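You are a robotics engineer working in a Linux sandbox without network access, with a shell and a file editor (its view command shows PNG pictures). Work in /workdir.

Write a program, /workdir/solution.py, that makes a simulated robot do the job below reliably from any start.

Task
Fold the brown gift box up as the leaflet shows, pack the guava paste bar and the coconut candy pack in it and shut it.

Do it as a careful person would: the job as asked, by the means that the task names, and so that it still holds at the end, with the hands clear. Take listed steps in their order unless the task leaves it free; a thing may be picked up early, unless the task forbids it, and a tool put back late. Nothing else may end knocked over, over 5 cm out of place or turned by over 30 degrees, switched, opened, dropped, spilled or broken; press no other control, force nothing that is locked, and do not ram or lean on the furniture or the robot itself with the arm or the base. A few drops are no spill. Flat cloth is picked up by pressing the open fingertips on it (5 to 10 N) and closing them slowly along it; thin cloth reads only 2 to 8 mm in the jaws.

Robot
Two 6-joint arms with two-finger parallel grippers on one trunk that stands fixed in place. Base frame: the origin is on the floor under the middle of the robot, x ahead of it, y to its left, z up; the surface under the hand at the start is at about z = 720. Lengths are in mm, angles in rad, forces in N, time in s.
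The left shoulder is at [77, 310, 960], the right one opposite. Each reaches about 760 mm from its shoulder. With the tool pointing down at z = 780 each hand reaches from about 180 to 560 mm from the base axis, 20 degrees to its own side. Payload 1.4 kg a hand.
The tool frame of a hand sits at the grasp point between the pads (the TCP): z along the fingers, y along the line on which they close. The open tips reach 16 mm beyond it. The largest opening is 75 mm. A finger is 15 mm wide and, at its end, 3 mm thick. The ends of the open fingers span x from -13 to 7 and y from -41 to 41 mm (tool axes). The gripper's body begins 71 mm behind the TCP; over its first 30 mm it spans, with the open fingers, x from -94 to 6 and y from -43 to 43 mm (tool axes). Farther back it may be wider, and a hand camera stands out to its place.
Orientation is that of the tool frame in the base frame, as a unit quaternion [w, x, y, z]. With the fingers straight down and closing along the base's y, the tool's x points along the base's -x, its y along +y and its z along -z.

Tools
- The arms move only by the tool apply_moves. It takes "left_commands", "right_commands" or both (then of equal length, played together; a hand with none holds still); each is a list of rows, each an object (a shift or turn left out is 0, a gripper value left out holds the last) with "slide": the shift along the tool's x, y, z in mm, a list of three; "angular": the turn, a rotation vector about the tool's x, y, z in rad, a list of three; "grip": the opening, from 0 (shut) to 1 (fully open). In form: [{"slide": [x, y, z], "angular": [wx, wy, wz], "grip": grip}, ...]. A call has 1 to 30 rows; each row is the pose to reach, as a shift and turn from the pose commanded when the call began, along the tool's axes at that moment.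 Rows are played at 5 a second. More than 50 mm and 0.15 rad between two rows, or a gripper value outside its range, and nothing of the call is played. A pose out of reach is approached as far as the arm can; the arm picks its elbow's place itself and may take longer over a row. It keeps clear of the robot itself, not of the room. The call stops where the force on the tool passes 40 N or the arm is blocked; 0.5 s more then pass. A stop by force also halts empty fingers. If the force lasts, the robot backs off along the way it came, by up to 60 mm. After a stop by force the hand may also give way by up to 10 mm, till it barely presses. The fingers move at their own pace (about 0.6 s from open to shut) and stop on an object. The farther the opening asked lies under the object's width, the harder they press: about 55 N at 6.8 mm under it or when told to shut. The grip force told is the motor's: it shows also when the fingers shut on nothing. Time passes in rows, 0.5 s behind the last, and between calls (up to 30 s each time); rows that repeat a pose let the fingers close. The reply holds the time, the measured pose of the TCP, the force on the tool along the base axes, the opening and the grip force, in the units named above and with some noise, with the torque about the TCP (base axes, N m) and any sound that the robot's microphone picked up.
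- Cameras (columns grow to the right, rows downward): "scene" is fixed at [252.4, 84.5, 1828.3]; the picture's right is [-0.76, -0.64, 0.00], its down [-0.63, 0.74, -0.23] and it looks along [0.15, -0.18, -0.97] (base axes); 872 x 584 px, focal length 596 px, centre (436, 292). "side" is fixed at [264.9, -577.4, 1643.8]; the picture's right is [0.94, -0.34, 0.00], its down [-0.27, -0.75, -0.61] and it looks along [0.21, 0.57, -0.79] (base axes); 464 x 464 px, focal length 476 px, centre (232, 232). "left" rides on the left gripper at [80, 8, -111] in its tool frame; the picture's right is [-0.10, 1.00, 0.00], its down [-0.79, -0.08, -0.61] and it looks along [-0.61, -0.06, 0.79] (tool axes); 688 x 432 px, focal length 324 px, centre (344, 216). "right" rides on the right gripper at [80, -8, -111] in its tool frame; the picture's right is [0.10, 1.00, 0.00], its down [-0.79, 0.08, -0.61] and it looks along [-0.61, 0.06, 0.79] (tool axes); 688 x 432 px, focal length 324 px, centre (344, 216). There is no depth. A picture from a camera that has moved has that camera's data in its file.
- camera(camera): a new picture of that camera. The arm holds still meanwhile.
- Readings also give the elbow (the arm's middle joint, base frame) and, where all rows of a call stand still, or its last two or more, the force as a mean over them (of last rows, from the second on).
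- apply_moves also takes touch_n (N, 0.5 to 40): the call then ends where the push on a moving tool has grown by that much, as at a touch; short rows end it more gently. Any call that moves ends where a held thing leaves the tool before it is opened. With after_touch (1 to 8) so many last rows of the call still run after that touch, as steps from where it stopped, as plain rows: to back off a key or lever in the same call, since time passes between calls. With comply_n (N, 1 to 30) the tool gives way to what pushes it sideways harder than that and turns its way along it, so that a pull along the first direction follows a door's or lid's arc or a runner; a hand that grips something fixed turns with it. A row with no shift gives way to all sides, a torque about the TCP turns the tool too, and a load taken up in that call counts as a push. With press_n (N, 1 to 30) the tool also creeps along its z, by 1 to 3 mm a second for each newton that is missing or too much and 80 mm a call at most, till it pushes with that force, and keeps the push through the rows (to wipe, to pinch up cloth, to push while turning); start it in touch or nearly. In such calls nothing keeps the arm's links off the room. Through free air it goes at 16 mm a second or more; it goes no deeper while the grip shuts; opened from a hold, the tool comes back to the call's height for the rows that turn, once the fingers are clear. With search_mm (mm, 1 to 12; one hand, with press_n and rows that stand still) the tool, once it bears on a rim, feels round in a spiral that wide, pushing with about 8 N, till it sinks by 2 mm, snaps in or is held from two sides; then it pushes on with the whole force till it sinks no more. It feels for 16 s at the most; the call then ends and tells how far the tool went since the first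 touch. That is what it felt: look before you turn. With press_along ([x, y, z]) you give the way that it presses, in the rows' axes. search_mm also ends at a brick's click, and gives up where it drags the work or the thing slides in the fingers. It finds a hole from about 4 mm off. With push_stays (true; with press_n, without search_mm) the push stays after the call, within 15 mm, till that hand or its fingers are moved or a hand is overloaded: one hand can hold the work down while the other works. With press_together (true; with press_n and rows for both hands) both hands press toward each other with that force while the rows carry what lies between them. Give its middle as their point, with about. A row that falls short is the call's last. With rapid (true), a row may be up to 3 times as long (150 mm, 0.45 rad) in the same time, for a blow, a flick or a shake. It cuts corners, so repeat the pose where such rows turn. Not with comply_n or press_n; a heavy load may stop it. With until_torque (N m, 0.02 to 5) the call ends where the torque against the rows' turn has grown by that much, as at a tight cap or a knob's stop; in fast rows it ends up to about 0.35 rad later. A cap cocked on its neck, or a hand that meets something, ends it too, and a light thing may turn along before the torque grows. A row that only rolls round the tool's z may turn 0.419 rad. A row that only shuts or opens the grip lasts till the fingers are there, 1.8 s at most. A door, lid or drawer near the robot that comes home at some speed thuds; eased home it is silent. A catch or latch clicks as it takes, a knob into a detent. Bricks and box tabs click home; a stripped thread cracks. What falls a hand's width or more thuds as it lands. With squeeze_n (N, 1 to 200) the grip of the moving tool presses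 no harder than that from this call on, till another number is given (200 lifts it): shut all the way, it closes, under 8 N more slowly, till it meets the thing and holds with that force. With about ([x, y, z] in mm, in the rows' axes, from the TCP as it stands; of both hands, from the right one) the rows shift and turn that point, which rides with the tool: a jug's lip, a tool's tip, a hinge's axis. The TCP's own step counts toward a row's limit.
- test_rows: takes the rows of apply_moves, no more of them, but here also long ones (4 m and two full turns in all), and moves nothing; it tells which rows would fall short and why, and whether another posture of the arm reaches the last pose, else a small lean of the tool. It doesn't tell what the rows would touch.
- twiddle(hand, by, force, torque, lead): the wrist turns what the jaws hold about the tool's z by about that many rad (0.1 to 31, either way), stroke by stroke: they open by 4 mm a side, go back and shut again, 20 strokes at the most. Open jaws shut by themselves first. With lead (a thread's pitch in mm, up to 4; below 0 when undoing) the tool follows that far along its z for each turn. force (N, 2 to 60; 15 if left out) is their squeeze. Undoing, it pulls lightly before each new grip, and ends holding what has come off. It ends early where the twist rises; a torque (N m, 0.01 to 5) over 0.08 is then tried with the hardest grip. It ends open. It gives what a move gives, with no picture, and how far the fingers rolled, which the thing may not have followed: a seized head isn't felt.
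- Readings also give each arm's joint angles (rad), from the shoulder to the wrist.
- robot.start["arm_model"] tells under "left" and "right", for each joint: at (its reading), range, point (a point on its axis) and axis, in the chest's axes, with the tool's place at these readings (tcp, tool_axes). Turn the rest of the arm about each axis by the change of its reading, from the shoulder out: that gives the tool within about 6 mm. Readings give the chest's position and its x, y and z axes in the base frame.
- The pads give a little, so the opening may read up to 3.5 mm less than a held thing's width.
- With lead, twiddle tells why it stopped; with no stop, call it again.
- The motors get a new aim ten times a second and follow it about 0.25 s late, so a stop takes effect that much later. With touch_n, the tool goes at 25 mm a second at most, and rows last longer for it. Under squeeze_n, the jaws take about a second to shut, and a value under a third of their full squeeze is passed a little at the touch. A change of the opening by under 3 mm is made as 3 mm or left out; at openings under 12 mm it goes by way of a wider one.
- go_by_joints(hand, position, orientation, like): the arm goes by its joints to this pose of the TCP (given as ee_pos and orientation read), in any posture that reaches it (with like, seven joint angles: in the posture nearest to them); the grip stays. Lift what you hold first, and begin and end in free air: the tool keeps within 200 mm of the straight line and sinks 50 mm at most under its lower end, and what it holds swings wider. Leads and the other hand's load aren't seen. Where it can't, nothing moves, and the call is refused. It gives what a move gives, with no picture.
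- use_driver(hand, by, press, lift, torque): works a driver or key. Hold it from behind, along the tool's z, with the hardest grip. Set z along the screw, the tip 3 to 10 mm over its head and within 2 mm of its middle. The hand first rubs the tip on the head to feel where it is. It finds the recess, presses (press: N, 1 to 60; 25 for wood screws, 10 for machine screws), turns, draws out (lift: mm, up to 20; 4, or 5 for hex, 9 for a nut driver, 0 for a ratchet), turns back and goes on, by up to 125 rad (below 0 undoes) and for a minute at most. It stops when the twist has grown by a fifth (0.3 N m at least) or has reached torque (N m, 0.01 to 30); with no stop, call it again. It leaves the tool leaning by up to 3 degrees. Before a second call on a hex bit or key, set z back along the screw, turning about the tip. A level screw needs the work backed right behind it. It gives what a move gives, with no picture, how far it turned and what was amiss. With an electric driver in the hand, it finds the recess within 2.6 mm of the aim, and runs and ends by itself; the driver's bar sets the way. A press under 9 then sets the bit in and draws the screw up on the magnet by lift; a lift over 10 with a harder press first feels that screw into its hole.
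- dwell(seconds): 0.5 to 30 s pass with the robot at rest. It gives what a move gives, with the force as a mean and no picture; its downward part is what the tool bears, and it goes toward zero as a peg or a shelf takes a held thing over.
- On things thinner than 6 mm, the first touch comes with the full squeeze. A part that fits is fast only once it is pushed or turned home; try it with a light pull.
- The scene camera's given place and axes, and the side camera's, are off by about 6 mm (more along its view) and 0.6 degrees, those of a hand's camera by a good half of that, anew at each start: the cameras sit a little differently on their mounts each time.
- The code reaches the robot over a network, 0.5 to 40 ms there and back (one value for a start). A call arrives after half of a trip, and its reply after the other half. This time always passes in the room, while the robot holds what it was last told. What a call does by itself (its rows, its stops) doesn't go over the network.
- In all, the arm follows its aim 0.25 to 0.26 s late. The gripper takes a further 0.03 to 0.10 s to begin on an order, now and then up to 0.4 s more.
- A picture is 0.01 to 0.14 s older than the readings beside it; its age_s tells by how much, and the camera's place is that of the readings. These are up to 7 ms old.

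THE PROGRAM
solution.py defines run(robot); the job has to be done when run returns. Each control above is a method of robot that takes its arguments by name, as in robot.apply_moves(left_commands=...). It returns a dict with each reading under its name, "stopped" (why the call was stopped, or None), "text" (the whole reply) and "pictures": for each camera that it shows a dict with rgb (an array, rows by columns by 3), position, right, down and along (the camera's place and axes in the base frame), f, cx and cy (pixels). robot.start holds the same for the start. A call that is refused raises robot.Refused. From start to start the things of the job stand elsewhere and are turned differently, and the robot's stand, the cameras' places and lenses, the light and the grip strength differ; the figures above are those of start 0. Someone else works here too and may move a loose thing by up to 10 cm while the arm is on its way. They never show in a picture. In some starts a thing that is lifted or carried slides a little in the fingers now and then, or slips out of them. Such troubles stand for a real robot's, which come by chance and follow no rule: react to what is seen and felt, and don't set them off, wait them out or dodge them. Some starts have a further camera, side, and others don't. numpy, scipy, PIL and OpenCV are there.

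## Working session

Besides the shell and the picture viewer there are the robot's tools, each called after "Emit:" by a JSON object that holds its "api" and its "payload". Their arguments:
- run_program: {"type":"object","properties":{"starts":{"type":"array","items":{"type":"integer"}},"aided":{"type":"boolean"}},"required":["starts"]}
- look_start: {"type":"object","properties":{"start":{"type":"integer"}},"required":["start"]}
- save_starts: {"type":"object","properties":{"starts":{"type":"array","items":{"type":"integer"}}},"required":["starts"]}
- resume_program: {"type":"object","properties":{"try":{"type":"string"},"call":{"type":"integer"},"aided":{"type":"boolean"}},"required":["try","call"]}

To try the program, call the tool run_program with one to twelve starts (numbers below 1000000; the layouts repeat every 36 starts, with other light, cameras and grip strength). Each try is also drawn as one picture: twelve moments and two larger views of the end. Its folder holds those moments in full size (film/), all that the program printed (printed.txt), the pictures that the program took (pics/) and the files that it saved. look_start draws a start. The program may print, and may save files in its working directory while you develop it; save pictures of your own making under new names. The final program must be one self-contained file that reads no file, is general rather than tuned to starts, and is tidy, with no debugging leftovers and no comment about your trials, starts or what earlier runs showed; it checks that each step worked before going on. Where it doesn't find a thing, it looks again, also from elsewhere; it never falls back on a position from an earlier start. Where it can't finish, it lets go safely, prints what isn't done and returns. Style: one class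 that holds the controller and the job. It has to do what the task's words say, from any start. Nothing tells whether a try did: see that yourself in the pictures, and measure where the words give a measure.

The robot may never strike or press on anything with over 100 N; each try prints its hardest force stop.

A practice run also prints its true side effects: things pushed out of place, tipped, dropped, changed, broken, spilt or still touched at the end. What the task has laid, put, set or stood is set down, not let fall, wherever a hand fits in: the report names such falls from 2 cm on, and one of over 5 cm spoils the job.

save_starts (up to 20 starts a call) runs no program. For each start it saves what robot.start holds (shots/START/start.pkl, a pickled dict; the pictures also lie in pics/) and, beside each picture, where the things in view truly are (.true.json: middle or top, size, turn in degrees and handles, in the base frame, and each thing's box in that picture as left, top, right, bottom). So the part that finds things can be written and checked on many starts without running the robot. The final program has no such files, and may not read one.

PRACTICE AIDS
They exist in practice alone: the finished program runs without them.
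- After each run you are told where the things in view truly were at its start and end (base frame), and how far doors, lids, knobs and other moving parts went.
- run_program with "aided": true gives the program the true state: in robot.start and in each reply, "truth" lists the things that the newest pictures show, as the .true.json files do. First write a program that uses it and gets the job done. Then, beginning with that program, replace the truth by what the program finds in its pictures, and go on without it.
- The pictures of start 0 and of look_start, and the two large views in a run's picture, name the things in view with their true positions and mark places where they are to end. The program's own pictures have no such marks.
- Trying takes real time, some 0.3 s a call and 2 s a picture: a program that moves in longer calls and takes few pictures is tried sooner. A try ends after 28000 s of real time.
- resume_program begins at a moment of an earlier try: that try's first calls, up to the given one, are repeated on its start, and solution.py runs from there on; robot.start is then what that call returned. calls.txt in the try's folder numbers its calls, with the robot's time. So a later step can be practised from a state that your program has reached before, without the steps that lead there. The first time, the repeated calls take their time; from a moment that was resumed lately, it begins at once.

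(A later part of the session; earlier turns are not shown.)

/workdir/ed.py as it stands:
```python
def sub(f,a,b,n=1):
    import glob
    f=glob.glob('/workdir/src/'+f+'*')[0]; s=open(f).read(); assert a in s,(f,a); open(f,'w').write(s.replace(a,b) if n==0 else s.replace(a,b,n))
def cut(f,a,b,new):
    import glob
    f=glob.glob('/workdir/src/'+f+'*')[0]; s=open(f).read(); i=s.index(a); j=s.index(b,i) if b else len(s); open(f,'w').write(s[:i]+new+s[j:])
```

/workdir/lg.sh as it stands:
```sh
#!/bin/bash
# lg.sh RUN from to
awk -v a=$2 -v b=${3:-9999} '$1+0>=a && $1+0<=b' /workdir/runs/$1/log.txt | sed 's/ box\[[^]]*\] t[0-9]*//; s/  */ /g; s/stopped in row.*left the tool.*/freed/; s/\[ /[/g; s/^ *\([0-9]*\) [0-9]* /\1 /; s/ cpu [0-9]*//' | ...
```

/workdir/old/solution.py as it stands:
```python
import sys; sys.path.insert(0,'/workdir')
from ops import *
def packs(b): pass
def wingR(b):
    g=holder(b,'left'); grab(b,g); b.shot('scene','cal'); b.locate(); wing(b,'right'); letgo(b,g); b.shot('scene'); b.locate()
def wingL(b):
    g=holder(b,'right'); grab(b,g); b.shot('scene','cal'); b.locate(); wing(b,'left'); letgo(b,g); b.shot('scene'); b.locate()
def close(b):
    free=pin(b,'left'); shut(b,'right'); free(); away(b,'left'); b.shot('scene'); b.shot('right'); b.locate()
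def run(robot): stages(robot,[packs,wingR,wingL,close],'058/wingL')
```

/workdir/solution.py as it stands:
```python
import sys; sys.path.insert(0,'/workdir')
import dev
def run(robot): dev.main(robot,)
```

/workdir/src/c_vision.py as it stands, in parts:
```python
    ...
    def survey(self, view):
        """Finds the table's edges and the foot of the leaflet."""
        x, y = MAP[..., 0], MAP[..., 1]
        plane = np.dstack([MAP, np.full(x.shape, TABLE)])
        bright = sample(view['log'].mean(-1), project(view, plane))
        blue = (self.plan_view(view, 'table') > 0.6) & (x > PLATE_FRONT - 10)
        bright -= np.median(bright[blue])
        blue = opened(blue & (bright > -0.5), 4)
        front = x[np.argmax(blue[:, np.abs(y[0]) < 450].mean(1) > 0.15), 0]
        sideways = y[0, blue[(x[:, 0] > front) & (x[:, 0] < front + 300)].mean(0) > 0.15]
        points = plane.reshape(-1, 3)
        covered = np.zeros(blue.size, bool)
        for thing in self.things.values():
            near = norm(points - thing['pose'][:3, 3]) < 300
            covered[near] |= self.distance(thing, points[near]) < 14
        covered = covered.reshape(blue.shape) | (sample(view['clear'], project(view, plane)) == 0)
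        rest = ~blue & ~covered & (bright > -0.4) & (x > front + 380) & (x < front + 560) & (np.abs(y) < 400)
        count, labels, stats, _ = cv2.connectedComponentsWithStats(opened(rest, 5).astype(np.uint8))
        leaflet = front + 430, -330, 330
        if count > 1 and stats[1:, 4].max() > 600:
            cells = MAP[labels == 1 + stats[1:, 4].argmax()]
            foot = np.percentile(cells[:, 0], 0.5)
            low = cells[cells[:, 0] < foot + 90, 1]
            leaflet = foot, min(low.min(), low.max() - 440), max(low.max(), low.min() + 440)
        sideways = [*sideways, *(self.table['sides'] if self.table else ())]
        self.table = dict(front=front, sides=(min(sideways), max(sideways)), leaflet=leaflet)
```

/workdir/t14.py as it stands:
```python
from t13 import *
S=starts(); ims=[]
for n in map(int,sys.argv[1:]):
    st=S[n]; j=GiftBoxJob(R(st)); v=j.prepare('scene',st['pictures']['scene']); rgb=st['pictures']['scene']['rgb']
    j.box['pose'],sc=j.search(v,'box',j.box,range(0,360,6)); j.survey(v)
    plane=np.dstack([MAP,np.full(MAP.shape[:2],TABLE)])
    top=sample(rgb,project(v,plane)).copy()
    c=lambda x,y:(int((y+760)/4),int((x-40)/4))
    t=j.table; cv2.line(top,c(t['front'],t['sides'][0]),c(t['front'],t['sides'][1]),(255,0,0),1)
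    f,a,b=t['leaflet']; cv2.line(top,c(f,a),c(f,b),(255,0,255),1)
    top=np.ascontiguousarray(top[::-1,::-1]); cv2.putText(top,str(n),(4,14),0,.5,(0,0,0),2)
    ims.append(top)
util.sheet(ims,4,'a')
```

```bash
cd /workdir && cat src/e_blank.py
```

```text
    # ---- Places on the box.

    def hinge(self, name, angle=None, box=None, **others):
        """The frame on a crease: x along it, y out along the panel, z off the panel's inner face."""
        box = box or self.box
        angles = {**box['angles'], **others, **({} if angle is None else {name: angle})}
        _, point, (x, y), _ = BOX['panels'][name]
        panel = self.frames({**box, 'angles': angles})[BOX['names'].index(name)]
        return panel @ frame(np.array([(y, x, 0), (-x, y, 0), (0, 0, 1)], float), (*point, 0))

    def on_box(self, rotation, point, anchor=TIP):
        return self.box['pose'] @ frame(rotation, point, anchor)

    def angle(self, name):
        return self.box['angles'][name]

    def expect(self, **angles):
        self.box['angles'] = {**self.box['angles'], **angles}

    def flat_place(self):
        """Where the blank lies for its first folds: with the lid toward the leading hand."""
        s, x = SIGN[self.lead], min(max(386, self.table['front'] + 55), self.table['leaflet'][0] - 236)
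        return np.array([x, s * (8 - 1.15 * max(x - 386, 0)), 270 - 90 * s])

    def work_place(self):
        """Where the box stands for all else: with the front wall toward the robot."""
        return np.array([min(max(425, self.table['front'] + 75), self.table['leaflet'][0] - 175), 0, 270])

    def offset_from(self, place):
        change = place - place_of(self.box['pose'])
        return np.r_[change[:2], wrap(change[2])]

    def lies_at(self, place, distance, angle):
        change = self.offset_from(place)
        return norm(change[:2]) < distance and abs(change[2]) < angle

    # ---- The flat blank.

    def stroke_path(self, length):
        """Poses that take the blank toward its place, clear of the trunk, the leaflet and the table's edge."""
        start, change = place_of(self.box['pose']), self.offset_from(self.flat_place())
        change[2] *= 1.1
        shares = np.linspace(0, 1, 9)
        places = start + shares[:, None] * change * length * min(1, 60 / (abs(change[2]) + 1e-6))
        spans = np.array([BOX['points'] @ rz(yaw)[0] for yaw in places[:, 2]])
        low = np.maximum(self.table['front'] + 50, 150 - spans.min(1))
        high = self.table['leaflet'][0] - 12 - spans.max(1)
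        excess = np.minimum(np.maximum(places[:, 0], low), high) - places[:, 0]
        places[:, 0] += excess - excess[0] * (1 - shares)
        return [on_table(*place) for place in places]

    def stroke_holds(self, path):
        """For each hand, a spot on the blank to press on and a lean that suit the whole stroke."""
        options = {hand: [] for hand in HANDS}
        for spot in STROKE_SPOTS:
            track = np.array([at(pose, (*spot, 3)) for pose in path[::4]])
            if track[:, 0].min() < self.table['front'] + 22 or self.distance(self.box, track[:1] - (0, 0, 2)) > 3:
                continue
            for hand, s in SIGN.items():
                for azimuth, tilt, roll in ((80, 22, 90), (80, 22, 0), (40, 35, 0)):
                    rotation = lean(s * azimuth, tilt, s * roll)
                    margin = self.reachable(hand, [frame(rotation, point, TIP) for point in track[::2]], 0)
                    if margin > 10:
                        options[hand].append((spot, rotation, track, min(margin, 40)))

        def merit(pair):
            left, right = pair
            return min(left[3], right[3]) + min((left[2] - right[2])[:, 1].min(), 220)

        for pair in sorted(itertools.product(*options.values()), key=merit, reverse=True)[:12]:
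            gaps = []
            for k in range(3):
                a, b = (self.balls(hand, self.posture(hand, frame(rotation, track[k], TIP))[0], 0)
                        for hand, (_, rotation, track, _) in zip(HANDS, pair))
                gaps.append(ball_gap(a, b))
            if min(gaps) > 30 and norm(np.subtract(pair[0][0], pair[1][0])) > 120:
                return {hand: option[:2] for hand, option in zip(HANDS, pair)}
        return None

    def stroke(self):
        """Slides and turns the blank under one fingertip of each hand."""
        for length in (1, 0.6, 0.3):
            path = self.stroke_path(length)
            holds = self.stroke_holds(path)
            if holds:
                break
        else:
            raise Setback('the blank is out of reach')

        tracks = {hand: np.array([at(pose, (*spot, 3)) for pose in path]) for hand, (spot, _) in holds.items()}

        def keys(*stages):
            result = {hand: [] for hand in HANDS}
            for (hand, track), (k, height, press, drag, rows) in itertools.product(tracks.items(), stages):
                pose = frame(holds[hand][1], track[k] + (0, 0, height), TIP)
                heading = unit(np.gradient(track, axis=0))[k]
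                weight = min(10, 68 / norm((self.pushing(hand, pose, 0.5 * heading - (0, 0, 1)) - pose)[:3, 3]))
                force = weight * (drag * heading - (0, 0, press))
                result[hand].append((self.pushing(hand, pose, force), 0, rows))
            return result

        for hand, ((pose, *_),) in keys((0, 45, 0, 0, 1)).items():
            self.travel(hand, pose, 0)
        self.look_again()
        self.move_hands(keys((0, 12, 0, 0, 1), (0, 0, 0, 0, 3), (0, 0, 1, 0, 3)))
        goals = {hand: at(self.pose[hand], TIP) + track[-1] - track[0] for hand, track in tracks.items()}
        self.move_hands(keys(*[(k, 0, 1, 0.5, 1) for k in range(9)]), step=15)
        for _ in range(2):
            for hand, track in tracks.items():
                track += np.clip(goals[hand] - at(self.pose[hand], TIP), -15, 15) * (1, 1, 0)
            self.move_hands(keys((8, 0, 1, 0.5, 3)))
        for hand, track in tracks.items():
            track[-1, :2] = at(self.pose[hand], TIP)[:2]
        self.move_hands(keys((8, 0, 0, 0, 3), (8, 70, 0, 0, 1)))
        self.box['pose'] = path[-1]
        self.withdraw(*HANDS)
        self.observe()

    def pinch_up(self, name):
        """Pinches a flat panel between its edge and its crease, and tips it up."""
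        hand, s = self.lead, SIGN[self.lead]
        along, flip, top, span = {'front': (-40 * s, s, 50, 62.5), 'tuck': (0, -s, 42, 58.0)}[name]
        wide = min(OPEN, span + 14)
        inset = wide - span - 6

        def key(height, tilt, width, inset, weight=0, share=0.0, rows=1, squeeze=0):
            rotation = rx(tilt) @ ry(-3 * flip) @ axes((0, 0, -1), (0, flip, 0))
            pose = self.hinge(name, 0) @ frame(rotation, (along, -inset, height), finger(-flip, width))
            return self.bearing(hand, pose, weight, finger(flip, (2 * share - 1) * width)), width - squeeze, rows

        self.travel(hand, key(70, -2.5, wide, inset)[0], wide)
        self.move(hand, key(22, -2.5, wide, inset, rows=5))
        self.look_again(hand)
        self.move(hand, key(10, -2.5, wide, inset), key(1, -2.5, wide, inset, rows=4),
                  key(1, -2.5, wide, inset, 16, 0.25, rows=5), step=5)
        widths = list(np.arange(wide - 3, span - 5.6, -3))
        self.move(hand, *[key(1, -2.5, width, min(inset, width - span + 2.5), 16, 0.25)
                          for width in widths + widths[-1:]])
        squeeze = 1 if self.last[f'{hand}_grasp_force'] > 10 else 4
        self.move(hand, *[key(1 + 3 * cos_sin(tilt)[1], tilt, span - 4.5, -3, 21, rows=2, squeeze=squeeze)
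                          for tilt in np.linspace(0, top, top // 6 + 1)])
        self.wait(3)
        self.move(hand, (self.aim[hand], OPEN, 3))
        self.move(hand, key(2, top, OPEN, 3), key(6, top - 6, OPEN, 9), key(8, 8, OPEN, 9), key(80, 8, OPEN, 5))
        self.expect(**{name: 0.45 * top})
        self.withdraw(hand)
        self.observe(*HANDS, unsure=[name])

    def raise_back(self):
        """One hand pins the floor; the other ploughs under the lid and bends the back wall far over."""
        hand, helper, s = self.lead, OTHER[self.lead], SIGN[self.lead]

        def pin(height, weight=0, rows=1):
            pose = self.on_box(lean(90, 48, -90 * s), (0, -26 - 1.11 * height, 3 + height))
            return self.bearing(helper, pose, weight), 0, rows

        def key(point, tilt=63, force=(0, 0), rows=1):
            crease = self.hinge('back', 0)
            pose = crease @ frame(rx(-tilt) @ axes((0, 0, -1), (0, -s, 0)), (0, *point), TIP)
            return self.pushing(hand, pose, crease[:3, :3] @ (0, *force)), 0, rows

        def arc(angle, force=0, rows=1, radius=54):
            return key(radius * cos_sin(angle) + 3 * cos_sin(angle - 90), 63 - 0.3 * max(angle - 70, 0),
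                       -force * cos_sin(angle - 78), rows)

        self.travel(helper, pin(50)[0], 0)
        self.travel(hand, key((260, 60), 50)[0], 0)
        self.look_again(*HANDS)
        self.move(helper, pin(12), pin(0, rows=3), pin(0, 26, rows=6))
        self.move(hand, key((250, 20), 53), key((235, 5), 54), key((195, 5), 57))
        self.move(hand, key((150, 30)), key((115, 70)), step=12)
        self.track(hand, *[arc(angle, radius=radius) for angle, radius in
                           ((48, 112), (62, 96), (76, 82), (90, 70), (104, 60), (117, 55), (128, 54))], gain=0.8)
        for angle, force in ((135, 5), (141, 10), (147, 14), (151, 17), (155, 20), (158, 23), (161, 26), (163, 30)):
            self.move(hand, arc(angle, force, 4))
            _, out, up = at(inv(self.hinge('back', 0)) @ self.pose[hand], TIP)
            if np.degrees(np.arctan2(up, out)) > 150:
                break
        self.wait(4)
        self.move(hand, arc(150, rows=5), *map(arc, (140, 125, 110, 95, 80, 70)), key((80, 45)),
                  key((150, 60), 55), step=12)
        self.move(helper, pin(0, rows=5), pin(80))
        ears = [f'{side} back ear' for side in HANDS]
        self.expect(back=89, lid=-4, **dict.fromkeys(ears, -24))
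        self.withdraw(*HANDS)
        self.observe(*HANDS, unsure=['back', 'lid', *ears])

    # ---- Holding the box by its front wall.

    def holder(self):
        return self.grasp and self.grasp['hand']

    def wall_pose(self, angle, pitch=None, height=0, grasp=None):
        """The holding hand's pose for an angle of the front wall."""
        grasp = grasp or self.grasp
        rotation = self.hinge('front', pitch or angle, grasp['box'])[:3, :3] @ grasp['rotation']
        return frame(rotation, at(self.hinge('front', angle, grasp['box']), grasp['point']) + (0, 0, height), TIP)

    def wall_key(self, angle, weight=0, height=0, rows=1, width=0):
        hand = self.holder()
        pose = self.bearing(hand, self.wall_pose(angle, height=height), weight)
        return self.chain(hand, self.ik(hand, pose)[0] + self.grasp['give'])[0], width, rows

    def work_wall(self, *keys, step=8):
        """Moves the holding hand; the box follows it."""
        hand = self.holder()
        self.move(hand, *keys, step=step)
        if not 0.8 < self.opening(hand) < 5:
            raise Setback('the front wall is not in the fingers')
        crease = self.pose[hand] @ self.grasp['crease']
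        yaw = place_of(crease)[2] + 180
        self.box['pose'] = on_table(*crease[:2, 3] + 51.5 * cos_sin(yaw + 90), yaw)

    def grip_wall(self, hand):
        """Grips the front wall's rim and stands the wall upright."""
        s, angle = SIGN[hand], self.angle('front')
        sideways = abs(self.offset_from(self.work_place())[2]) > 55
        along, flip, beta = (-20 * s, -s, 5 * s) if sideways else (-52 * s, s, 29 * s)
        pitch = angle if sideways else max(angle, min(angle + 20, 60))
        width = 24 + 0.8 * (pitch - angle)
        grasp = dict(hand=hand, box=self.box, give=0, point=(along, 46 if angle > 80 else 42, 0),
                     rotation=rz(beta) @ axes((0, -1, 0), (0, 0, -flip)))
        self.travel(hand, backed(self.wall_pose(angle, pitch, grasp=grasp), 55), width)
        self.look_again(hand)
        angle = self.angle('front')
        pose = self.wall_pose(angle, pitch, grasp=grasp)
        self.track(hand, (backed(pose, 25), width), (pose, width), step=12)
        self.grasp = dict(grasp, box=dict(self.box))
        self.grasp['crease'] = inv(self.wall_pose(angle)) @ self.hinge('front', 0)
        self.move(hand, (self.wall_pose((angle + pitch) / 2, pitch), width / 2, 2), (self.wall_pose(pitch), 0, 6),
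                  squeeze_n=200)
        self.work_wall(*[self.wall_key(a, 6) for a in np.linspace(pitch, 90, 2 + int(abs(90 - pitch) / 10))], step=20)
        self.expect(front=89)

    def carry_box(self, place):
        """Drags the box by its front wall."""
        hand, box = self.holder(), self.grasp['box']
        start = place_of(box['pose'])
        change = np.r_[place[:2] - start[:2], wrap(place[2] - start[2])]
        keys = []
        for share in np.linspace(0, 1, 7)[1:]:
            box['pose'] = on_table(*start + share * change)
            keys.append(self.wall_key(85, 2))
        self.work_wall(*keys, self.wall_key(85, height=1.5, rows=3), step=10)
        for _ in range(2):
            self.grasp['give'] += self.ik(hand, self.wall_pose(85, height=1.5))[0] - self.q[hand]
            self.work_wall(self.wall_key(85, height=1.5, rows=4))

    def release_box(self):
        hand = self.holder()
        if hand:
            locked = bool(self.latched)
            angle, width = (89, 26) if locked else (55, 36)
            self.move(hand, self.wall_key(89 if locked else 85, 2, rows=3))
            self.grasp['give'] *= locked
            self.move(hand, self.wall_key(angle, 1), self.wall_key(angle, rows=4, width=width),
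                      (backed(self.wall_pose(angle), 60), width), step=15)
            self.grasp = None
            self.expect(front=89 if locked else 46)
            self.withdraw(hand)
            self.observe(hand, unsure=['front'])

    def hold_box(self, hand):
        """Has this hand hold the box down at the work place."""
        if self.holder() == hand:
            return
        self.release_box()
        goal = self.work_place()
        if abs(self.offset_from(goal)[2]) > 55:
            self.grip_wall(hand)
            self.carry_box(np.r_[min(goal[0] + 15, self.flat_place()[0] + 60), 0, 270 + 32 * SIGN[hand]])
            self.release_box()
        self.grip_wall(hand)
        if not self.lies_at(goal, 14, 4):
            self.carry_box(goal)
        self.work_wall(self.wall_key(90, 20, rows=5))
        self.observe(OTHER[hand])
```

```bash
cd /workdir && cat src/f_sides.py
```

```text
    # ---- The side walls. Each hand works on its own side while the other holds the box.

    def fold_ear(self, hand, name):
        """Sweeps an ear far inward with the shut fingertips, so that it springs back to square."""
        s = SIGN[hand]

        def key(angle, gap=0):
            crease = self.hinge(name, angle)
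            point = at(crease, (0, 34, -1.5 - gap))
            point += crease[:3, 0] * (TABLE + 22 - point[2]) / crease[2, 0]
            rotation = self.box['pose'][:3, :3] @ (
                lean(90 + 90 * s, 40) if 'front' in name
                else lean(90 + s * np.interp(angle, (30, 140), (90, 52)), 53, 90 * s))
            normal = crease[:3, 2]
            return frame(rotation, point - normal * (np.abs(normal @ rotation[:, :2]) @ (5.5, 2.6)), TIP), 0

        self.hold_box(OTHER[hand])
        start = min(self.angle(name), 75)
        gap = np.interp(start, (-40, 0), (27, 14))
        self.travel(hand, backed(key(start, gap)[0], 60), 0)
        self.look_again(hand)
        self.track(hand, (backed(key(start, gap)[0], 30), 0), key(start, gap), step=15)
        self.track(hand, *map(key, np.arange(135, start, -20)[::-1]), key(152), key(152), gain=0.7, step=7)
        self.wait(5)
        self.move(hand, *map(key, range(135, 70, -15)), key(70, 10), (backed(key(70, 10)[0], 60), 0), step=12)
        self.expect(**{name: 87})
        self.withdraw(hand)
        self.observe(hand, unsure=['back', name])

    def straighten_back(self, hand):
        """Pushes the back wall upright, so that its ear comes to lie within the side wall's reach."""
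        s = SIGN[hand]

        def key(angle, gap=0):
            rotation = self.box['pose'][:3, :3] @ lean(90 + 90 * s, 63, 90 * s)
            return frame(rotation, at(self.hinge('back', angle), (76 * s, 32, -7.5 - gap)), TIP), 0

        start = key(min(self.angle('back') - 12, 60), 12)
        self.travel(hand, backed(start[0], 90), 0)
        self.move(hand, start)
        self.move(hand, key(65), key(80), step=6)
        self.track(hand, key(90), key(93), key(93), gain=0.8)
        self.move(hand, key(80), key(68), key(65, 5), (backed(key(65, 5)[0], 90), 0), step=8)
        self.expect(back=88)

    def side_key(self, hand, point, tilt, width=0, beta=24, along=15, rows=1):
        """The upper fingertip at a point (out, up) from the side wall's crease."""
        s = SIGN[hand]
        rotation = rx(-tilt) @ ry(s * beta) @ axes((0, 0, -1), (0, -s, 0))
        return self.hinge(f'{hand} outer', 0) @ frame(rotation, (s * along, *point), finger(s, width)), width, rows

    @staticmethod
    def inner_point(outer, bend):
        """The middle of the inner wall, for an angle of the outer wall and the bend between the two."""
        return 63 * cos_sin(outer) + 7 * cos_sin(outer + bend / 2) + 35 * cos_sin(outer + bend)

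    def raise_side(self, hand):
        """Gets a fingertip under the side wall while the box is tipped up, and stands the wall upright."""
        first = not self.latched

        def under(angle, width=0):
            return self.side_key(hand, self.inner_point(angle, 10) + 2 * cos_sin(angle - 80), 63, width)

        beside, above = self.side_key(hand, (160, 25), 60), self.side_key(hand, (160, 90), 55)
        self.travel(hand, self.side_key(hand, (150, 60), 55, along=25)[0], 0)
        self.look_again(hand)
        self.work_wall(self.wall_key(88, height=1.5, rows=4), self.wall_key(90, height=32 if first else 22))
        self.move(hand, *[self.side_key(hand, point, 63, 0, 10, 25)
                          for point in ((150, 15), (145, 7), (100, 7), (100, 20))], step=12)
        wall = 78 if first else 88.5
        self.work_wall(self.wall_key(wall, height=1.5), self.wall_key(wall, 20, rows=5))
        if first:
            self.move(hand, *map(under, (15, 20, 25, 30, 35, 40, 45, 50, 40, 30, 20, 12)), beside, above, step=10)
            self.expect(**{f'{hand} outer': 17})
            self.work_wall(self.wall_key(87.5, 20, rows=4))
            self.straighten_back(hand)
            self.travel(hand, above[0], 0)
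            self.look_again(hand)
            self.move(hand, beside, under(10), step=15)
        self.move(hand, *[under(angle, np.interp(angle, (30, 75), (0, 60))) for angle in range(15, 90, 5)],
                  self.side_key(hand, self.inner_point(88, 10) + (2, 0), 63, 60), step=8)

    def roll_side(self, hand):
        """The lower finger backs the outer wall while the upper one rolls the inner wall over and in."""

        def rolled(bend):
            upper = self.inner_point(90, bend) + 1.5 * cos_sin(bend) + (0, np.interp(bend, (60, 120), (0, 3)))
            lower = (np.interp(bend, (10, 60, 120, 160), (24, 8, 3, 1.5)), np.interp(bend, (10, 90, 180), (48, 42, 31)))
            out, up = lower - upper
            return self.side_key(hand, upper, np.degrees(np.arctan2(-up, out)), np.hypot(out, up),
                                 np.interp(bend, (60, 145), (24, 32)), np.interp(bend, (60, 145), (15, 8)), 2)

        self.track(hand, *map(rolled, range(25, 150, 15)), gain=0.5)

    def squeeze_side(self, hand):
        """One finger backs the outer wall's top; the other pushes the inner wall home and strokes it down."""

        def key(height, width, rows=3, tilt=0):
            return self.side_key(hand, (2.5 - width, height), tilt, width, 32, 2, rows)

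        def stroke(outward, weight):
            pose = self.side_key(hand, (-8, 20), -6, 14.5, 32, 2)[0]
            force = self.box['pose'][:3, :3] @ (SIGN[hand] * outward, 0, -weight)
            return self.pushing(hand, pose, force), 14.5, 4

        if at(self.aim[hand], TIP)[2] > TABLE + 70:
            self.travel(hand, key(85, 30)[0], 30)
            self.look_again(hand)
            self.track(hand, key(75, 30), gain=0.8)
        self.track(hand, key(24, 30, 4), key(12, 30, 4), gain=0.5)
        self.move(hand, key(12, 26), key(13, 23), key(15, 20), key(17, 17, tilt=-3), step=8)
        clicks = self.clicks
        for outward in (5, 8):
            if self.clicks == clicks:
                self.track(hand, stroke(0, 0), stroke(0, 0))
                self.move(hand, stroke(outward, 0))
            for weight in (3, 6, 9, 12):
                if self.clicks == clicks and at(self.pose[hand], TIP)[2] > TABLE + 12:
                    self.move(hand, stroke(outward, weight))
        self.move(hand, (self.pose[hand], 14.5, 3), key(20, 30, 4))
        self.move(hand, (raised(self.aim[hand], 75), 30))

    def seat_side(self, hand):
        """Presses on top of the rolled wall, so that its tab goes deep into the floor's slot."""
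        s = SIGN[hand]

        def key(height, weight=0, rows=1):
            pose = self.on_box(lean(90 + 72 * s, 72, 90 * s), (72 * s, -2, height))
            return self.bearing(hand, pose, weight, TIP - (0, 0, 8)), 0, rows

        self.travel(hand, key(92)[0], 0)
        self.move(hand, key(76), key(69, rows=2), key(67, 4, 3), key(66, 9, 3), key(66, 14, 3), key(66, 14, 2),
                  key(69, rows=3), key(92), step=15)

    def stands(self, side):
        return self.angle(f'{side} outer') > 80 and self.angle(f'{side} strip') + self.angle(f'{side} inner') > 150

    def build_side(self, hand):
        creases = {f'{hand} {name}': angle for name, angle in SIDE_CREASES.items()}
        self.hold_box(OTHER[hand])
        self.begun.update(creases)
        clicks = self.clicks
        if not self.stands(hand):
            self.raise_side(hand)
            self.roll_side(hand)
        self.squeeze_side(hand)
        self.expect(**creases)
        self.seat_side(hand)
        self.withdraw(hand)
        if self.clicks > clicks:
            self.latched.append(hand)
            self.expect(back=89, **creases)
        self.observe(hand, unsure=['back', *list(creases)[:3]])

    # ---- The lid.

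    def fold_tuck(self, hand):
        """Grips the tuck flap by its faces, and bends the lid back and the flap far over."""
        s = SIGN[hand]

        def key(lid, tuck, width, rows=1, out=0):
            rotation = rz(-58 * s) @ axes((0, -1, 0), (0, 0, s))
            return backed(self.hinge('tuck', tuck, lid=lid) @ frame(rotation, (42 * s, 30, 0), TIP), out), width, rows

        self.hold_box(OTHER[hand])
        self.travel(hand, key(self.angle('lid'), self.angle('tuck'), 40, out=60)[0], 40)
        self.look_again(hand)
        start = np.array([self.angle('lid'), self.angle('tuck')])
        self.track(hand, key(*start, 40, out=20), key(*start, 40))
        self.move(hand, key(*start, 15, 2), key(*start, 0, 4), squeeze_n=20)
        if self.opening(hand) > 0.8:
            self.move(hand, *[key(*start + share * ((-62, 118) - start), 0, 2)
                              for share in (0.15, 0.3, 0.45, 0.6, 0.8, 1, 1)], step=10)
            self.wait(2)
            self.move(hand, key(-45, 90, 0), key(-32, 68, 0, 3), step=12)
            self.expect(lid=-25, tuck=60)
        unsure = ['lid'] if self.opening(hand) > 0.8 else ['lid', 'tuck']
        self.move(hand, (self.aim[hand], 40, 4), (backed(self.aim[hand], 70), 40), step=12, squeeze_n=200)
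        self.withdraw(hand)
        self.observe(hand, unsure=unsure)

    def fold_wing(self, hand):
        """One finger backs the lid while the other sweeps the wing far over."""
        s, name = SIGN[hand], f'{hand} wing'

        def key(out, ahead, width, along=42, force=(0, 0), rows=1):
            lid = self.hinge('lid')
            rotation = self.box['pose'][:3, :3] @ rx(self.angle('lid')) @ lean(90 + 78 * s, 72)
            tip = finger(np.sign(rotation[:, 1] @ lid[:3, 2]), width)
            pose = frame(rotation, at(lid, (s * out, along, ahead)), tip)
            return self.pushing(hand, pose, lid[:3, :3] @ (s * force[0], 0, force[1]), tip), width, rows

        def swept(angle, effort=1, rows=1):
            radius, lead, gap, along, force = (np.interp(angle, (0, 15, 60, 90, 120, 160), values) for values in (
                (44, 44, 44, 41, 35, 31), (0, 8, 8, 3, 1, 1.5), (16, 16, 16, 12, 6, 2.5), (42, 42, 40, 42, 42, 42),
                (1, 1.5, 3, 3, 2.5, 2)))
            cos, sin = cos_sin(angle)
            ahead = radius * sin + lead
            return key(76.5 + radius * cos, ahead, ahead + gap, along, effort * force * np.array([-sin, max(cos, 0)]), rows)

        self.hold_box(OTHER[hand])
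        self.travel(hand, key(165, -14, 6, 70)[0], 6)
        self.look_again(hand)
        self.track(hand, key(140, -14, 6), key(121, -14, 6), gain=0.7)
        self.track(hand, *map(swept, (0, 15, 30, 45, 60, 75, 90, 105, 120, 140)), swept(152, rows=2),
                   swept(158, rows=3), gain=0.3)
        self.wait(3)
        self.move(hand, *[swept(angle, 0) for angle in (140, 120, 105, 90)], key(100, 41, 53), key(150, 41, 53, 75),
                  step=10)
        self.expect(**{name: 92})
        self.withdraw(hand)
        self.observe(hand, unsure=['lid', name])

    def lid_rotation(self, hand, pitch):
        return self.box['pose'][:3, :3] @ rx(pitch) @ lean(90 + 90 * SIGN[hand], np.interp(pitch, (10, 40), (32, 18)))

    def lid_key(self, hand, lid, force=1.5, height=0, width=70, pitch=10):
        """The rear fingertip on the lid's outside."""
        s = SIGN[hand]
        crease, tip = self.hinge('lid', lid), finger(-s, width)
        pose = frame(self.lid_rotation(hand, pitch), at(crease, (10 * s, 70, -3.5)) + (0, 0, height), tip)
        return self.pushing(hand, pose, force * crease[:3, 2], tip), width, 2

    def tuck_in(self, hand):
        """Leads the lid down by the tuck flap, and pinches the flap in behind the front wall."""
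        s, helper = SIGN[hand], OTHER[hand]

        def pin(height, weight=0, rows=1):
            pose = self.on_box(lean(90 - 85 * s, 56), (-85.5 * s, -26, height), (5, 0, 15))
            return self.bearing(helper, pose, weight), 30, rows

        def on_tuck(lid, tuck, radius, width, pitch, height=0, force=(0, 0), rows=1):
            point = at(self.hinge('tuck', tuck, lid=lid), (10 * s, radius, -1.5)) + (0, 0, height)
            pose = frame(self.lid_rotation(hand, pitch), point, finger(s, width))
            return self.pushing(hand, pose, self.hinge('lid', lid)[:3, :3] @ (0, -force[0], force[1])), width, rows

        def pinched(lid, tuck, radius, gap=0):
            pose = inv(self.hinge('lid', lid)) @ on_tuck(lid, tuck, radius, 0, lid - 18)[0]
            width = min((at(pose, TIP)[2] + 3) / abs(pose[2, 1]) + gap, 72)
            return on_tuck(lid, tuck, radius, width, lid - 18, force=(2, 1), rows=2)

        self.release_box()
        self.travel(helper, pin(110)[0], 30)
        self.look_again(helper)
        self.track(helper, pin(80), pin(70), gain=0.8)
        self.move(helper, pin(65, rows=2), pin(64, 14, 4))
        self.travel(hand, on_tuck(self.angle('lid'), self.angle('tuck') - 5, 36, 72, 18, 40)[0], 72)
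        self.look_again(hand)
        lid, tuck = self.angle('lid'), self.angle('tuck')
        stages = [*np.linspace((min(lid, 10), tuck + 5, 36, 72, 18), (10, 80, 36, 72, 8), 4)[1:],
                  (20, 84, 38, 72, 8), (30, 90, 38, 60, 12)]
        self.track(hand, on_tuck(lid, tuck, 36, 72, 18, 8), *[on_tuck(*stage) for stage in stages if stage[0] > lid],
                   pinched(38, 100, 38, 6), pinched(44, 120, 38), pinched(52, 124, 37), pinched(58, 122, 36),
                   pinched(64, 118, 34), gain=0.5)
        self.track(hand, self.lid_key(hand, 66, width=42, pitch=38), self.lid_key(hand, 68, width=55, pitch=24),
                   self.lid_key(hand, 70), gain=0.3)
        self.move(helper, pin(66, rows=3), (raised(backed(pin(66)[0], 50), 20), 30))

    def shut_lid(self, hand):
        """Presses the lid home; first tucks its flap in, unless that is done."""
        self.begun.add('lid')
        if self.angle('lid') > 68:
            self.travel(hand, self.lid_key(hand, self.angle('lid'), 0, 50)[0], 70)
            self.look_again(hand)
        else:
            self.tuck_in(hand)
        self.track(hand, self.lid_key(hand, 80), self.lid_key(hand, 88), gain=0.4)
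        self.move(hand, self.lid_key(hand, 90, 4), self.lid_key(hand, 90, 8), self.lid_key(hand, 90, 8), step=8)
        self.wait(3)
        self.move(hand, *[self.lid_key(hand, 90, 0, height) for height in (0, 30, 90)], step=10)
        self.expect(lid=89, tuck=90)
        self.withdraw(*HANDS)
        self.measure_lid(self.observe(*HANDS, unsure=['lid', 'tuck'])[1:])
```

```bash
cd /workdir && cat src/g_packs.py; cat go.sh; cat sm2.py
```

```text
    # ---- The packs.

    def room(self, points):
        """How far points on the table lie from the ways that the blank and the hands have still to go."""
        room = np.full(len(points), np.inf)
        flat, work = self.flat_place(), self.work_place()
        lanes = [] if len(self.latched) == 2 else [(work[0] + SIDE_LANE[0], 0, *SIDE_LANE[1:])]
        places = [place_of(self.box['pose'])]
        if self.angle('back') < 50:
            places.append(places[0] + self.offset_from(flat))
            lanes.append((flat[0] + PLOUGH_LANE[0], -SIGN[self.lead] * PLOUGH_LANE[2] / 2, PLOUGH_LANE[1], PLOUGH_LANE[2] / 2))
        places.append(places[-1] + np.r_[work[:2] - places[-1][:2], wrap(work[2] - places[-1][2])])
        for k, (a, b) in enumerate(zip(places, places[1:]), 2):
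            angles = {**self.box['angles'], **({'back': 90} if k == len(places) else {})}
            for place in np.linspace(a, b, 2 + int(abs(a[2] - b[2]) / 8)):
                blank = dict(shape=BOX, pose=on_table(*place), angles=angles)
                room = np.minimum(room, self.distance(blank, np.c_[points, np.full(len(points), TABLE + 2)]) - 12)
        for x, y, depth, length in lanes:
            room = np.minimum(room, (np.abs(points - (x, y)) - (depth, length)).max(1))
        return room

    @staticmethod
    def footprint(name, pose):
        return at(pose, SHAPES[name]['points'][::4])[:, :2]

    def over_box(self, name):
        """How far the pack's nearest and farthest points lie outside the finished box's floor."""
        if len(self.latched) < 2 or name not in self.things:
            return np.inf, np.inf
        points = at(inv(self.box['pose']) @ self.things[name]['pose'], SHAPES[name]['points'])[:, :2]
        outside = (np.abs(points) - (80, 50)).max(1)
        return outside.min(), outside.max()

    @staticmethod
    def lookout(pose):
        """The pose, over a grip on a pack, from which the hand's camera sees all of the pack."""
        return raised(pose @ frame(np.eye(3), (22, 0, -50)), 32)

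    def choose_grip(self, name, plain=False):
        """A hand, its pose on the pack, and that pose as seen from the pack; plain: fit for packing."""
        x, y, yaw = place_of(self.things[name]['pose'])
        level = 30 * (self.over_box(name)[0] < 0)
        for hand in HANDS[::1 if y > 0 else -1][:1 if plain else 2]:
            for tilt, shift, skew in PACK_GRIPS[:1] if plain else PACK_GRIPS:
                grip, options = frame(lean(0, tilt), (-shift, 0, 5), TIP), []
                for azimuth in (yaw + skew, yaw + skew + 180):
                    pose = raised(on_table(x, y, azimuth), level) @ grip
                    margin = self.reachable(hand, [pose, raised(pose, 45), self.lookout(pose)])
                    options.append((min(margin, 60) + cos_sin(azimuth - 45 * SIGN[hand])[0], pose))
                margin, pose = max(options, key=lambda option: option[0])
                if margin > 9:
                    return hand, pose, grip
        return None

    def drag(self, name):
        """Slides a pack that the fingers cannot get round toward its side of the table, under a fingertip."""
        start = self.things[name]['pose'][:3, 3] + (0, 0, PACKS[name][2])
        hand = 'left' if start[1] > 0 else 'right'
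        s, (dx, dy, _) = SIGN[hand], start - self.arm[hand]['points'][0]
        ways = [np.linspace(start, start + (*130 * cos_sin(heading), 0), 7) for heading in range(0, 360, 15)]
        way = min(ways, key=lambda way: norm(way[-1, :2] - (400, -s * 380))
                  + 3 * max(60 - self.distance(self.box, way[1:]).min(), 0))
        rotations = [lean(np.degrees(np.arctan2(dy, dx)), tilt, 90 * s) for tilt in (10, 25, 40, 55, 65)]
        rotation = next((rotation for rotation in rotations if self.reachable(
            hand, [frame(rotation, point, TIP) for point in (start + (0, 0, 40), start, way[-1])], 0) > 10), None)
        if rotation is None:
            raise Setback(f'the {name} is out of reach')

        def key(point, height=0, weight=0, rows=1):
            return self.bearing(hand, frame(rotation, point + (0, 0, height), TIP), weight), 0, rows

        if hand == self.holder():
            self.release_box()
        self.travel(hand, key(start, 40)[0], 0)
        self.track(hand, key(start, 14), key(start, 8), gain=0.7)
        self.move(hand, key(start, rows=2), key(start, 0, 3, 3), *[key(point, 0, 3) for point in way], step=10)
        self.move(hand, key(way[-1], rows=2), key(way[-1], 60))
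        self.things[name]['pose'] = on_table(*way[-1, :2], place_of(self.things[name]['pose'])[2])
        self.withdraw(hand, wide=True)
        self.observe()
        self.track_packs()

    def hover(self, name, plain):
        """Brings a hand close over a pack, following it till the hand's camera shows it where it is thought to be."""
        choice = self.choose_grip(name, plain)
        hand, doubted = choice and choice[0], False
        if hand and hand == self.holder():
            self.release_box()
        for _ in range(5):
            if not choice or choice[0] != hand:
                break
            self.travel(hand, self.lookout(choice[1]), OPEN)
            pack, score = self.spot_pack(name, self.view(hand), self.things[name]['pose'][:2, 3])
            if score < 0.4:
                del self.things[name]
                raise Setback(f'the {name} is gone')
            self.things[name] = pack
            before, choice = choice, self.choose_grip(name, plain)
            if choice and choice[0] == hand and rows_between(before[1], choice[1], 22, 0.26) == 1:
                self.track(hand, (raised(choice[1], 45), OPEN), (raised(choice[1], 26), OPEN), step=15)
                close, score = self.spot_pack(name, self.view(hand), pack['pose'][:2, 3])
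                if doubted or score > 0.35 and norm(close['pose'][:2, 3] - pack['pose'][:2, 3]) < 15:
                    return choice
                doubted = True
        raise Setback(f'the {name} does not lie within reach')

    def pick(self, name, plain=False):
        """Takes a pack up gently; returns the hand and its pose as seen from the pack."""
        hand, pose, grip = self.hover(name, plain)
        self.track(hand, (raised(pose, 8), OPEN), (pose, OPEN, 2), gain=0.7)
        self.move(hand, (self.aim[hand], 0, 7), squeeze_n=12)
        self.things[name].update(held=hand, home=pose)
        self.carry_pack(name, raised(pose, 16))
        return hand, grip

    def in_fingers(self, name):
        hand = self.things.get(name, {}).get('held')
        return hand and abs(self.opening(hand) - PACKS[name][1] + 1) < 6

    def check_hold(self, name):
        if not self.in_fingers(name):
            raise Setback(f'the {name} is not in the fingers')

    def carry_pack(self, name, pose, *further):
        """Carries the pack in a straight line, turning it the way round that the wrist allows."""
        hand = self.things[name]['held']
        halfway = self.chain(hand, (self.aim_q[hand] + self.posture(hand, pose)[0]) / 2)[0]
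        halfway[:3, 3] = (self.aim[hand][:3, 3] + pose[:3, 3]) / 2
        self.move(hand, *[(key, 0) for key in (halfway, pose, *further)])
        self.check_hold(name)

    def lower_pack(self, name, *poses):
        for pose in poses:
            self.track(self.things[name]['held'], (pose, 0), gain=0.7)
            self.check_hold(name)

    def put(self, name, pose, rise):
        """Lowers the hand with the pack to a pose, lets go and draws the hand up."""
        hand = self.things[name]['held']
        self.lower_pack(name, *[raised(pose, height) for height in (10, 2, 0)])
        width = self.opening(hand) + 9
        self.move(hand, (self.aim[hand], width, 4))
        self.things[name] = dict(shape=SHAPES[name], pose=on_table(*place_of(pose)), angles={})
        self.move(hand, (raised(self.aim[hand], rise), width), squeeze_n=200)

    def put_back(self, name):
        """Sets a pack down where it was taken up."""
        home, here = self.things[name]['home'], self.pose[self.things[name]['held']]
        top = TABLE + (100 if norm(here[:2, 3] - self.box['pose'][:2, 3]) < 170 else 36)
        self.carry_pack(name, raised(here, max(top - here[2, 3], 0)))
        self.carry_pack(name, raised(home, top - home[2, 3]))
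        self.put(name, home, 60)

    def parking_spots(self, name, hand):
        """Poses beside the work for a pack, the best first."""
        base, foot = self.arm[hand]['points'][0][:2], self.table['leaflet'][0]
        spots = [on_table(x, -SIGN[hand] * y, azimuth) for x in range(290, 580, 20) for y in range(320, 530, 15)
                 for azimuth in (0, -45, 45, 90 * SIGN[hand]) if 300 < norm((x, -SIGN[hand] * y) - base) < 500]
        prints = np.array([self.footprint(name, spot) for spot in spots])
        points = prints.reshape(-1, 2)
        margins = [self.room(points), points[:, 0] - self.table['front'], foot - points[:, 0],
                   self.table['sides'][1] - points[:, 1], points[:, 1] - self.table['sides'][0]]
        for other in PACKS:
            if other != name and other in self.things:
                margins.append(norm(points - self.things[other]['pose'][:2, 3]) - 90)
        margins = np.min(margins, 0).reshape(len(spots), -1).min(1)
        here = self.things[name]['pose'][:2, 3]
        merits = np.minimum(margins, 30) - [norm(spot[:2, 3] - here) / 40 + 4 * abs(spot[1, 0]) for spot in spots]
        return [spots[k] for k in np.argsort(-merits)]

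    def park(self, name):
        """Moves a pack out of the way, to where a hand takes it up easily."""
        if name not in self.things:
            return self.find_pack(name)
        if not self.choose_grip(name):
            return self.drag(name)
        hand, grip = self.pick(name)
        plain = frame(lean(0, PACK_GRIPS[0][0]), (0, 0, 5), TIP)
        goal = next((spot for spot in self.parking_spots(name, hand) if self.reachable(
            hand, [spot @ grip, spot @ plain, self.lookout(spot @ plain)]) > 20), self.things[name]['pose'])
        self.carry_pack(name, raised(goal @ grip, 16))
        self.put(name, goal @ grip, 60)
        self.things[name]['pose'], self.parked[name] = goal, goal[:2, 3]
        self.withdraw(hand, wide=True)
        self.observe()

    def misplaced(self, name):
        pack = self.things.get(name)
        if not pack or not self.choose_grip(name, True):
            return True
        moved = name not in self.parked or norm(pack['pose'][:2, 3] - self.parked[name]) > 25
        return moved and self.room(self.footprint(name, pack['pose'])).min() < 0

    def track_packs(self):
        """Updates the loose packs from the scene camera's picture, and notes those that lie in the box."""
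        for name in PACKS:
            if name not in self.packed:
                pack, score = self.spot_pack(name, self.scene)
                if score > 0.62:
                    self.things[name] = pack
                self.until(f'find the {name}', lambda: name in self.things, self.find_pack, name, tidy=False)
                if self.over_box(name)[1] < 9:
                    self.packed.append(name)
                    del self.things[name]

    def make_room(self):
        """Parks the loose packs that are in the way or hard to take."""
        self.track_packs()
        for name in PACKS:
            self.until(f'move the {name} aside', lambda: name in self.packed or not self.misplaced(name),
                       self.park, name, tidy=False, tries=6)

    def pack(self, name):
        """Lays a pack into the box, along it and on top of what is there."""
        level = 3 + sum(PACKS[other][2] for other in self.packed)
        self.release_box()
        hand, grip = self.pick(name, plain=True)
        s = SIGN[hand]

        def goal(out=0, height=level):
            return self.box['pose'] @ frame(rz(90 + 90 * s), (s * out, 4, height)) @ grip

        self.carry_pack(name, goal(215, 16), goal(175, 82))
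        self.observe(hand)
        self.carry_pack(name, goal(0, 82))
        self.lower_pack(name, goal(0, 74), goal(0, 50))
        self.put(name, goal(), 85 - level)
        self.withdraw(hand)
        self.observe(hand)
        self.track_packs()
#!/bin/bash
cd /workdir; python build.py; cat > solution.py <<EOT
import sys; sys.path.insert(0,'/workdir')
import dev
def run(robot): dev.main(robot,$1)
EOT
import sys,glob,re,os,collections
n=int(sys.argv[1])
for d in sorted(glob.glob('runs/%03d_*'%n)):
    L=open(d+'/log.txt').read().split('\n'); steps=collections.OrderedDict(); out=[]
    for l in L:
        if '## ' in l: steps.setdefault(re.sub(r'the |panel|fold |side wall| paste bar| candy pack|aside','',l.split('## ')[1].split(' cpu')[0]).strip().replace('left ','L').replace('right ','R'),[]).append(l.split()[0])
        elif 'SETBACK' in l or 'Error' in l: out.append(re.sub(r'\(the readings.*one| +',' ',l)[:170])
        elif 'freed' in l or 'left the tool' in l: pass
    P=open(d+'/printed.txt').read().strip().split('\n')[-1][:50]
    print(d[9:],P if not P.startswith('The box') else 'ok','|',' | '.join(k+':'+','.join(v) for k,v in steps.items() if len(v)>(3 if 'turn' in k else 1))); [print('    ',o) for o in out[:int(os.environ.get('M',4))]]
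```

```bash
cd /workdir && ./lg.sh 096_start89 120 172 | cut -c1-200; python sm2.py 96; awk 'length>120 {print FILENAME": "FNR": "length}' job.py; python -m pyflakes job.py 2>&1 | head
```

```text
126 obs calibrate [396.1 -8.3 0.8] err[-2.9 -3.3 -0.2] 
126 adjust 1s l1.8 l2.1 l0.6 l0.5 l1.2 l1.1 l1.6 r1.3 r1.1 r1.3 r1.5 r1.2 r0.6 r1.6 s3.3
126 left [0. -0.4 -0.5 -0.5 -1.3 2.9] [-1.1 1.6 -0.5] [0.1 -0.2 -0. ] [-0.2 0. -0.2] [-0.3 -0.4 -0.1]
126 right [0. -0.3 -0.3 1. 0.1 -4.4] [1.7 -1.7 -3.6] [-0.2 -0.8 0. ] [-0.1 -0.2 -0.1] [-0. -0.3 0. ]
126 box err [-4.3 -4.1 -0.2] scene [0.1 3.3 5.4] [-0.5 0.1 0.2]
126 ## fold the front panel
130 obs pinch_up/look_again [394.9 -9.4 0.8] l[-0.6 0.2 0.8] err[-4.1 -4.1 -0.5] 
140 obs pinch_up [395.5 0.6 0. ] l[-0. 1.4 0.9] r[-0.1 -0.7 -0.3] err[-3.9 -3.9 -0.3] 
140 ## fold the front panel
144 obs pinch_up/look_again [395.7 0.6 0. ] l[-1.1 -0.4 1. ] err[-3.8 -3.9 -0.4] 
154 obs pinch_up [397.4 13.8 -0.6] l[-0.2 1.1 0.8] r[-0.1 -0.5 -0.3] err[-4.2 -4.7 -0.3] 
154 ## fold the front panel
154 ## turn the blank
157 obs place_blank/stroke/look_again [397.4 13.9 -0.6] err[-4.1 -4.6 -0.2] 
164 obs place_blank/stroke [388.3 -4.1 -0.1] err[-3.7 -4.4 -0.1] 
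168 obs pinch_up/look_again [388.8 -4.2 -0. ] l[-0.6 0.4 0.7] err[-3.2 -4.5 -0. ] 
start101 ok | tuck:149,402
      63 86 SETBACK a move was stopped: stopped in row 19 (left hand): the force on the tool passed its limit at 40 N   in ['stroke', 'move_hands', 'play', 'play']
start102 ok | tuck:133,384
start72 ok | tuck:143,394
start74 ok | tuck:143,397
start78 ok | tuck:150,404
start79 Not done: could not move the coconut candy pack as | move coconut:59,65,89,95,119,125
      61 70 SETBACK the coconut candy pack is gone in ['park', 'pick', 'hover']
      91 99 SETBACK the coconut candy pack is gone in ['park', 'pick', 'hover']
     121 129 SETBACK the coconut candy pack is gone in ['park', 'pick', 'hover']
start82 ok | tuck:160,405
start89 ok | front:126,140,154 | tuck:178,434
start90 ok | move guava:36,43 | tuck:157,410
start91 ok | tuck:116,358
start96 ok | tuck:140,387
start98 ok | tuck:157,412
job.py: 762: 121
job.py: 1558: 124
job.py: 1644: 127
python3.13: No module named pyflakes
```

```bash
cd /workdir && cat > e.py <<'EOF'
from ed import *
cut('c',"        leaflet = front + 430, -330, 330\n","            cells = MAP[labels",'''        # While the leaflet is not seen, the hands stay over the part of the table that is seen to be free.
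        free = (blue | covered)[:, np.abs(y[0]) < 250].mean(1) > 0.9
        leaflet = x[np.argmax(~free & (x[:, 0] > front + 380)), 0], -400, 400
        if count > 1 and stats[1:, 4].max() > 150:
''')
EOF
python e.py && ./go.sh "verbose=('pinch_up',),split=4,tries=1,resume=96" && python t14.py 96 79 56 8 && ls runs/096_start89/rec | grep ck | head -12 | xargs; grep -n "^12[5-7]\b" runs/096_start89/calls.txt | cut -c1-100
```

```text
ck0.pkl ck126.pkl ck178.pkl ck192.pkl ck220.pkl ck269.pkl ck288.pkl ck336.pkl ck36.pkl ck375.pkl ck394.pkl ck434.pkl
125:125 163.8 s apply_moves
126:126 163.8 s camera
127:127 170.5 s apply_moves
```

View /workdir/v/a.png

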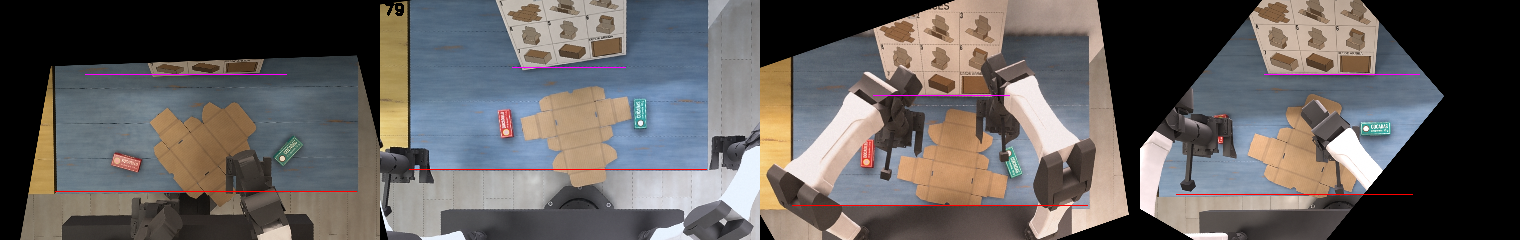

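Emit:
{"api": "resume_program", "payload": {"try": "096_start89", "call": 126, "aided": true}}

```text
start 89: the program ran to its end; ended at 202 s after 28 calls; force stops 0; side effects: none; picture: runs/097_start89/film.png
truly, at the start (base frame, mm): brown gift box middle [448.0, 0.0, 721.0], turned 0.0 degrees; guava paste bar middle [489.0, 355.0, 730.0], turned 16.0 degrees; brown gift box inside top [448.0, 4.0, 723.0], turned 0.0 degrees; coconut candy pack middle [376.0, -320.0, 729.0], turned 54.0 degrees; brown gift box left front ear middle [341.0, -82.0, 721.0], turned to -0.0 degrees (shut 90.0, open 0.0); brown gift box left outer wall middle [328.0, -1.0, 721.0], turned to -0.0 degrees (shut 90.0, open 0.0); brown gift box left wall top middle [293.0, -1.0, 721.0], turned to -0.0 degrees (shut 90.0, open 0.0); brown gift box left inner wall middle [259.0, -1.0, 721.0], turned to -0.0 degrees (shut 90.0, open 0.0); brown gift box front wall middle [449.0, -83.0, 721.0], turned to 0.0 degrees (shut 90.0, open 0.0); brown gift box left lid wing middle [347.0, 164.0, 721.0], turned to 0.0 degrees (shut 90.0, open 0.0); brown gift box left back ear middle [340.0, 81.0, 721.0], turned to 0.0 degrees (shut 90.0, open 0.0); brown gift box lid middle [447.0, 164.0, 721.0], turned to -0.0 degrees (shut 90.0, open 0.0); brown gift box back wall middle [447.0, 83.0, 721.0], turned to -0.0 degrees (shut 90.0, open 0.0); brown gift box tuck flap middle [446.0, 242.0, 721.0], turned to -0.0 degrees (shut 90.0, open 0.0); brown gift box right front ear middle [556.0, -81.0, 721.0], turned to -0.0 degrees (shut 90.0, open 0.0); brown gift box right outer wall middle [568.0, 1.0, 721.0], turned to -0.0 degrees (shut 90.0, open 0.0)
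truly, at the end (base frame, mm): brown gift box middle [399.0, 4.0, 722.0], turned 0.0 degrees; guava paste bar middle [491.0, 487.0, 730.0], turned 0.0 degrees; brown gift box inside top [399.0, 8.0, 723.0], turned 0.0 degrees; coconut candy pack middle [372.0, -402.0, 729.0], turned 0.0 degrees; brown gift box tuck flap middle [397.0, 246.0, 722.0], turned to 0.0 degrees (shut 90.0, open 0.0); brown gift box lid middle [398.0, 168.0, 721.0], turned to 0.1 degrees (shut 90.0, open 0.0); brown gift box left lid wing middle [298.0, 168.0, 722.0], turned to 0.0 degrees (shut 90.0, open 0.0); brown gift box right lid wing middle [498.0, 169.0, 722.0], turned to 0.0 degrees (shut 90.0, open 0.0); brown gift box back wall middle [399.0, 87.0, 722.0], turned to -0.1 degrees (shut 90.0, open 0.0); brown gift box left back ear middle [291.0, 85.0, 722.0], turned to 0.0 degrees (shut 90.0, open 0.0); brown gift box right back ear middle [506.0, 86.0, 722.0], turned to 0.0 degrees (shut 90.0, open 0.0); brown gift box left outer wall middle [279.0, 3.0, 722.0], turned to 0.0 degrees (shut 90.0, open 0.0); brown gift box right outer wall middle [519.0, 5.0, 722.0], turned to 0.1 degrees (shut 90.0, open 0.0); brown gift box left wall top middle [244.0, 3.0, 722.0], turned to -0.0 degrees (shut 90.0, open 0.0); brown gift box right wall top middle [554.0, 5.0, 722.0], turned to -0.0 degrees (shut 90.0, open 0.0); brown gift box left inner wall middle [210.0, 3.0, 722.0], turned to -0.0 degrees (shut 90.0, open 0.0)
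truly, parts that move: brown gift box left front ear turns from 90 (shut) to 0 (open) degrees: -0 at the start, -0 to -0 on the way, 0 at the end; brown gift box left outer wall turns from 90 (shut) to 0 (open) degrees: -0 at the start, -0 to 0.1 on the way, 0 at the end; brown gift box left wall top turns from 90 (shut) to 0 (open) degrees: -0 at the start, -0 to -0 on the way, -0 at the end; brown gift box left inner wall turns from 90 (shut) to 0 (open) degrees: -0 at the start, -0 to -0 on the way, -0 at the end; brown gift box front wall turns from 90 (shut) to 0 (open) degrees: 0 at the start, 0 to 8 on the way, 0.5 at the end; brown gift box left lid wing turns from 90 (shut) to 0 (open) degrees: 0 at the start, 0 to 0 on the way, 0 at the end; brown gift box left back ear turns from 90 (shut) to 0 (open) degrees: 0 at the start, 0 to 0 on the way, 0 at the end; brown gift box lid turns from 90 (shut) to 0 (open) degrees: -0 at the start, -0 to 0.1 on the way, 0.1 at the end
```

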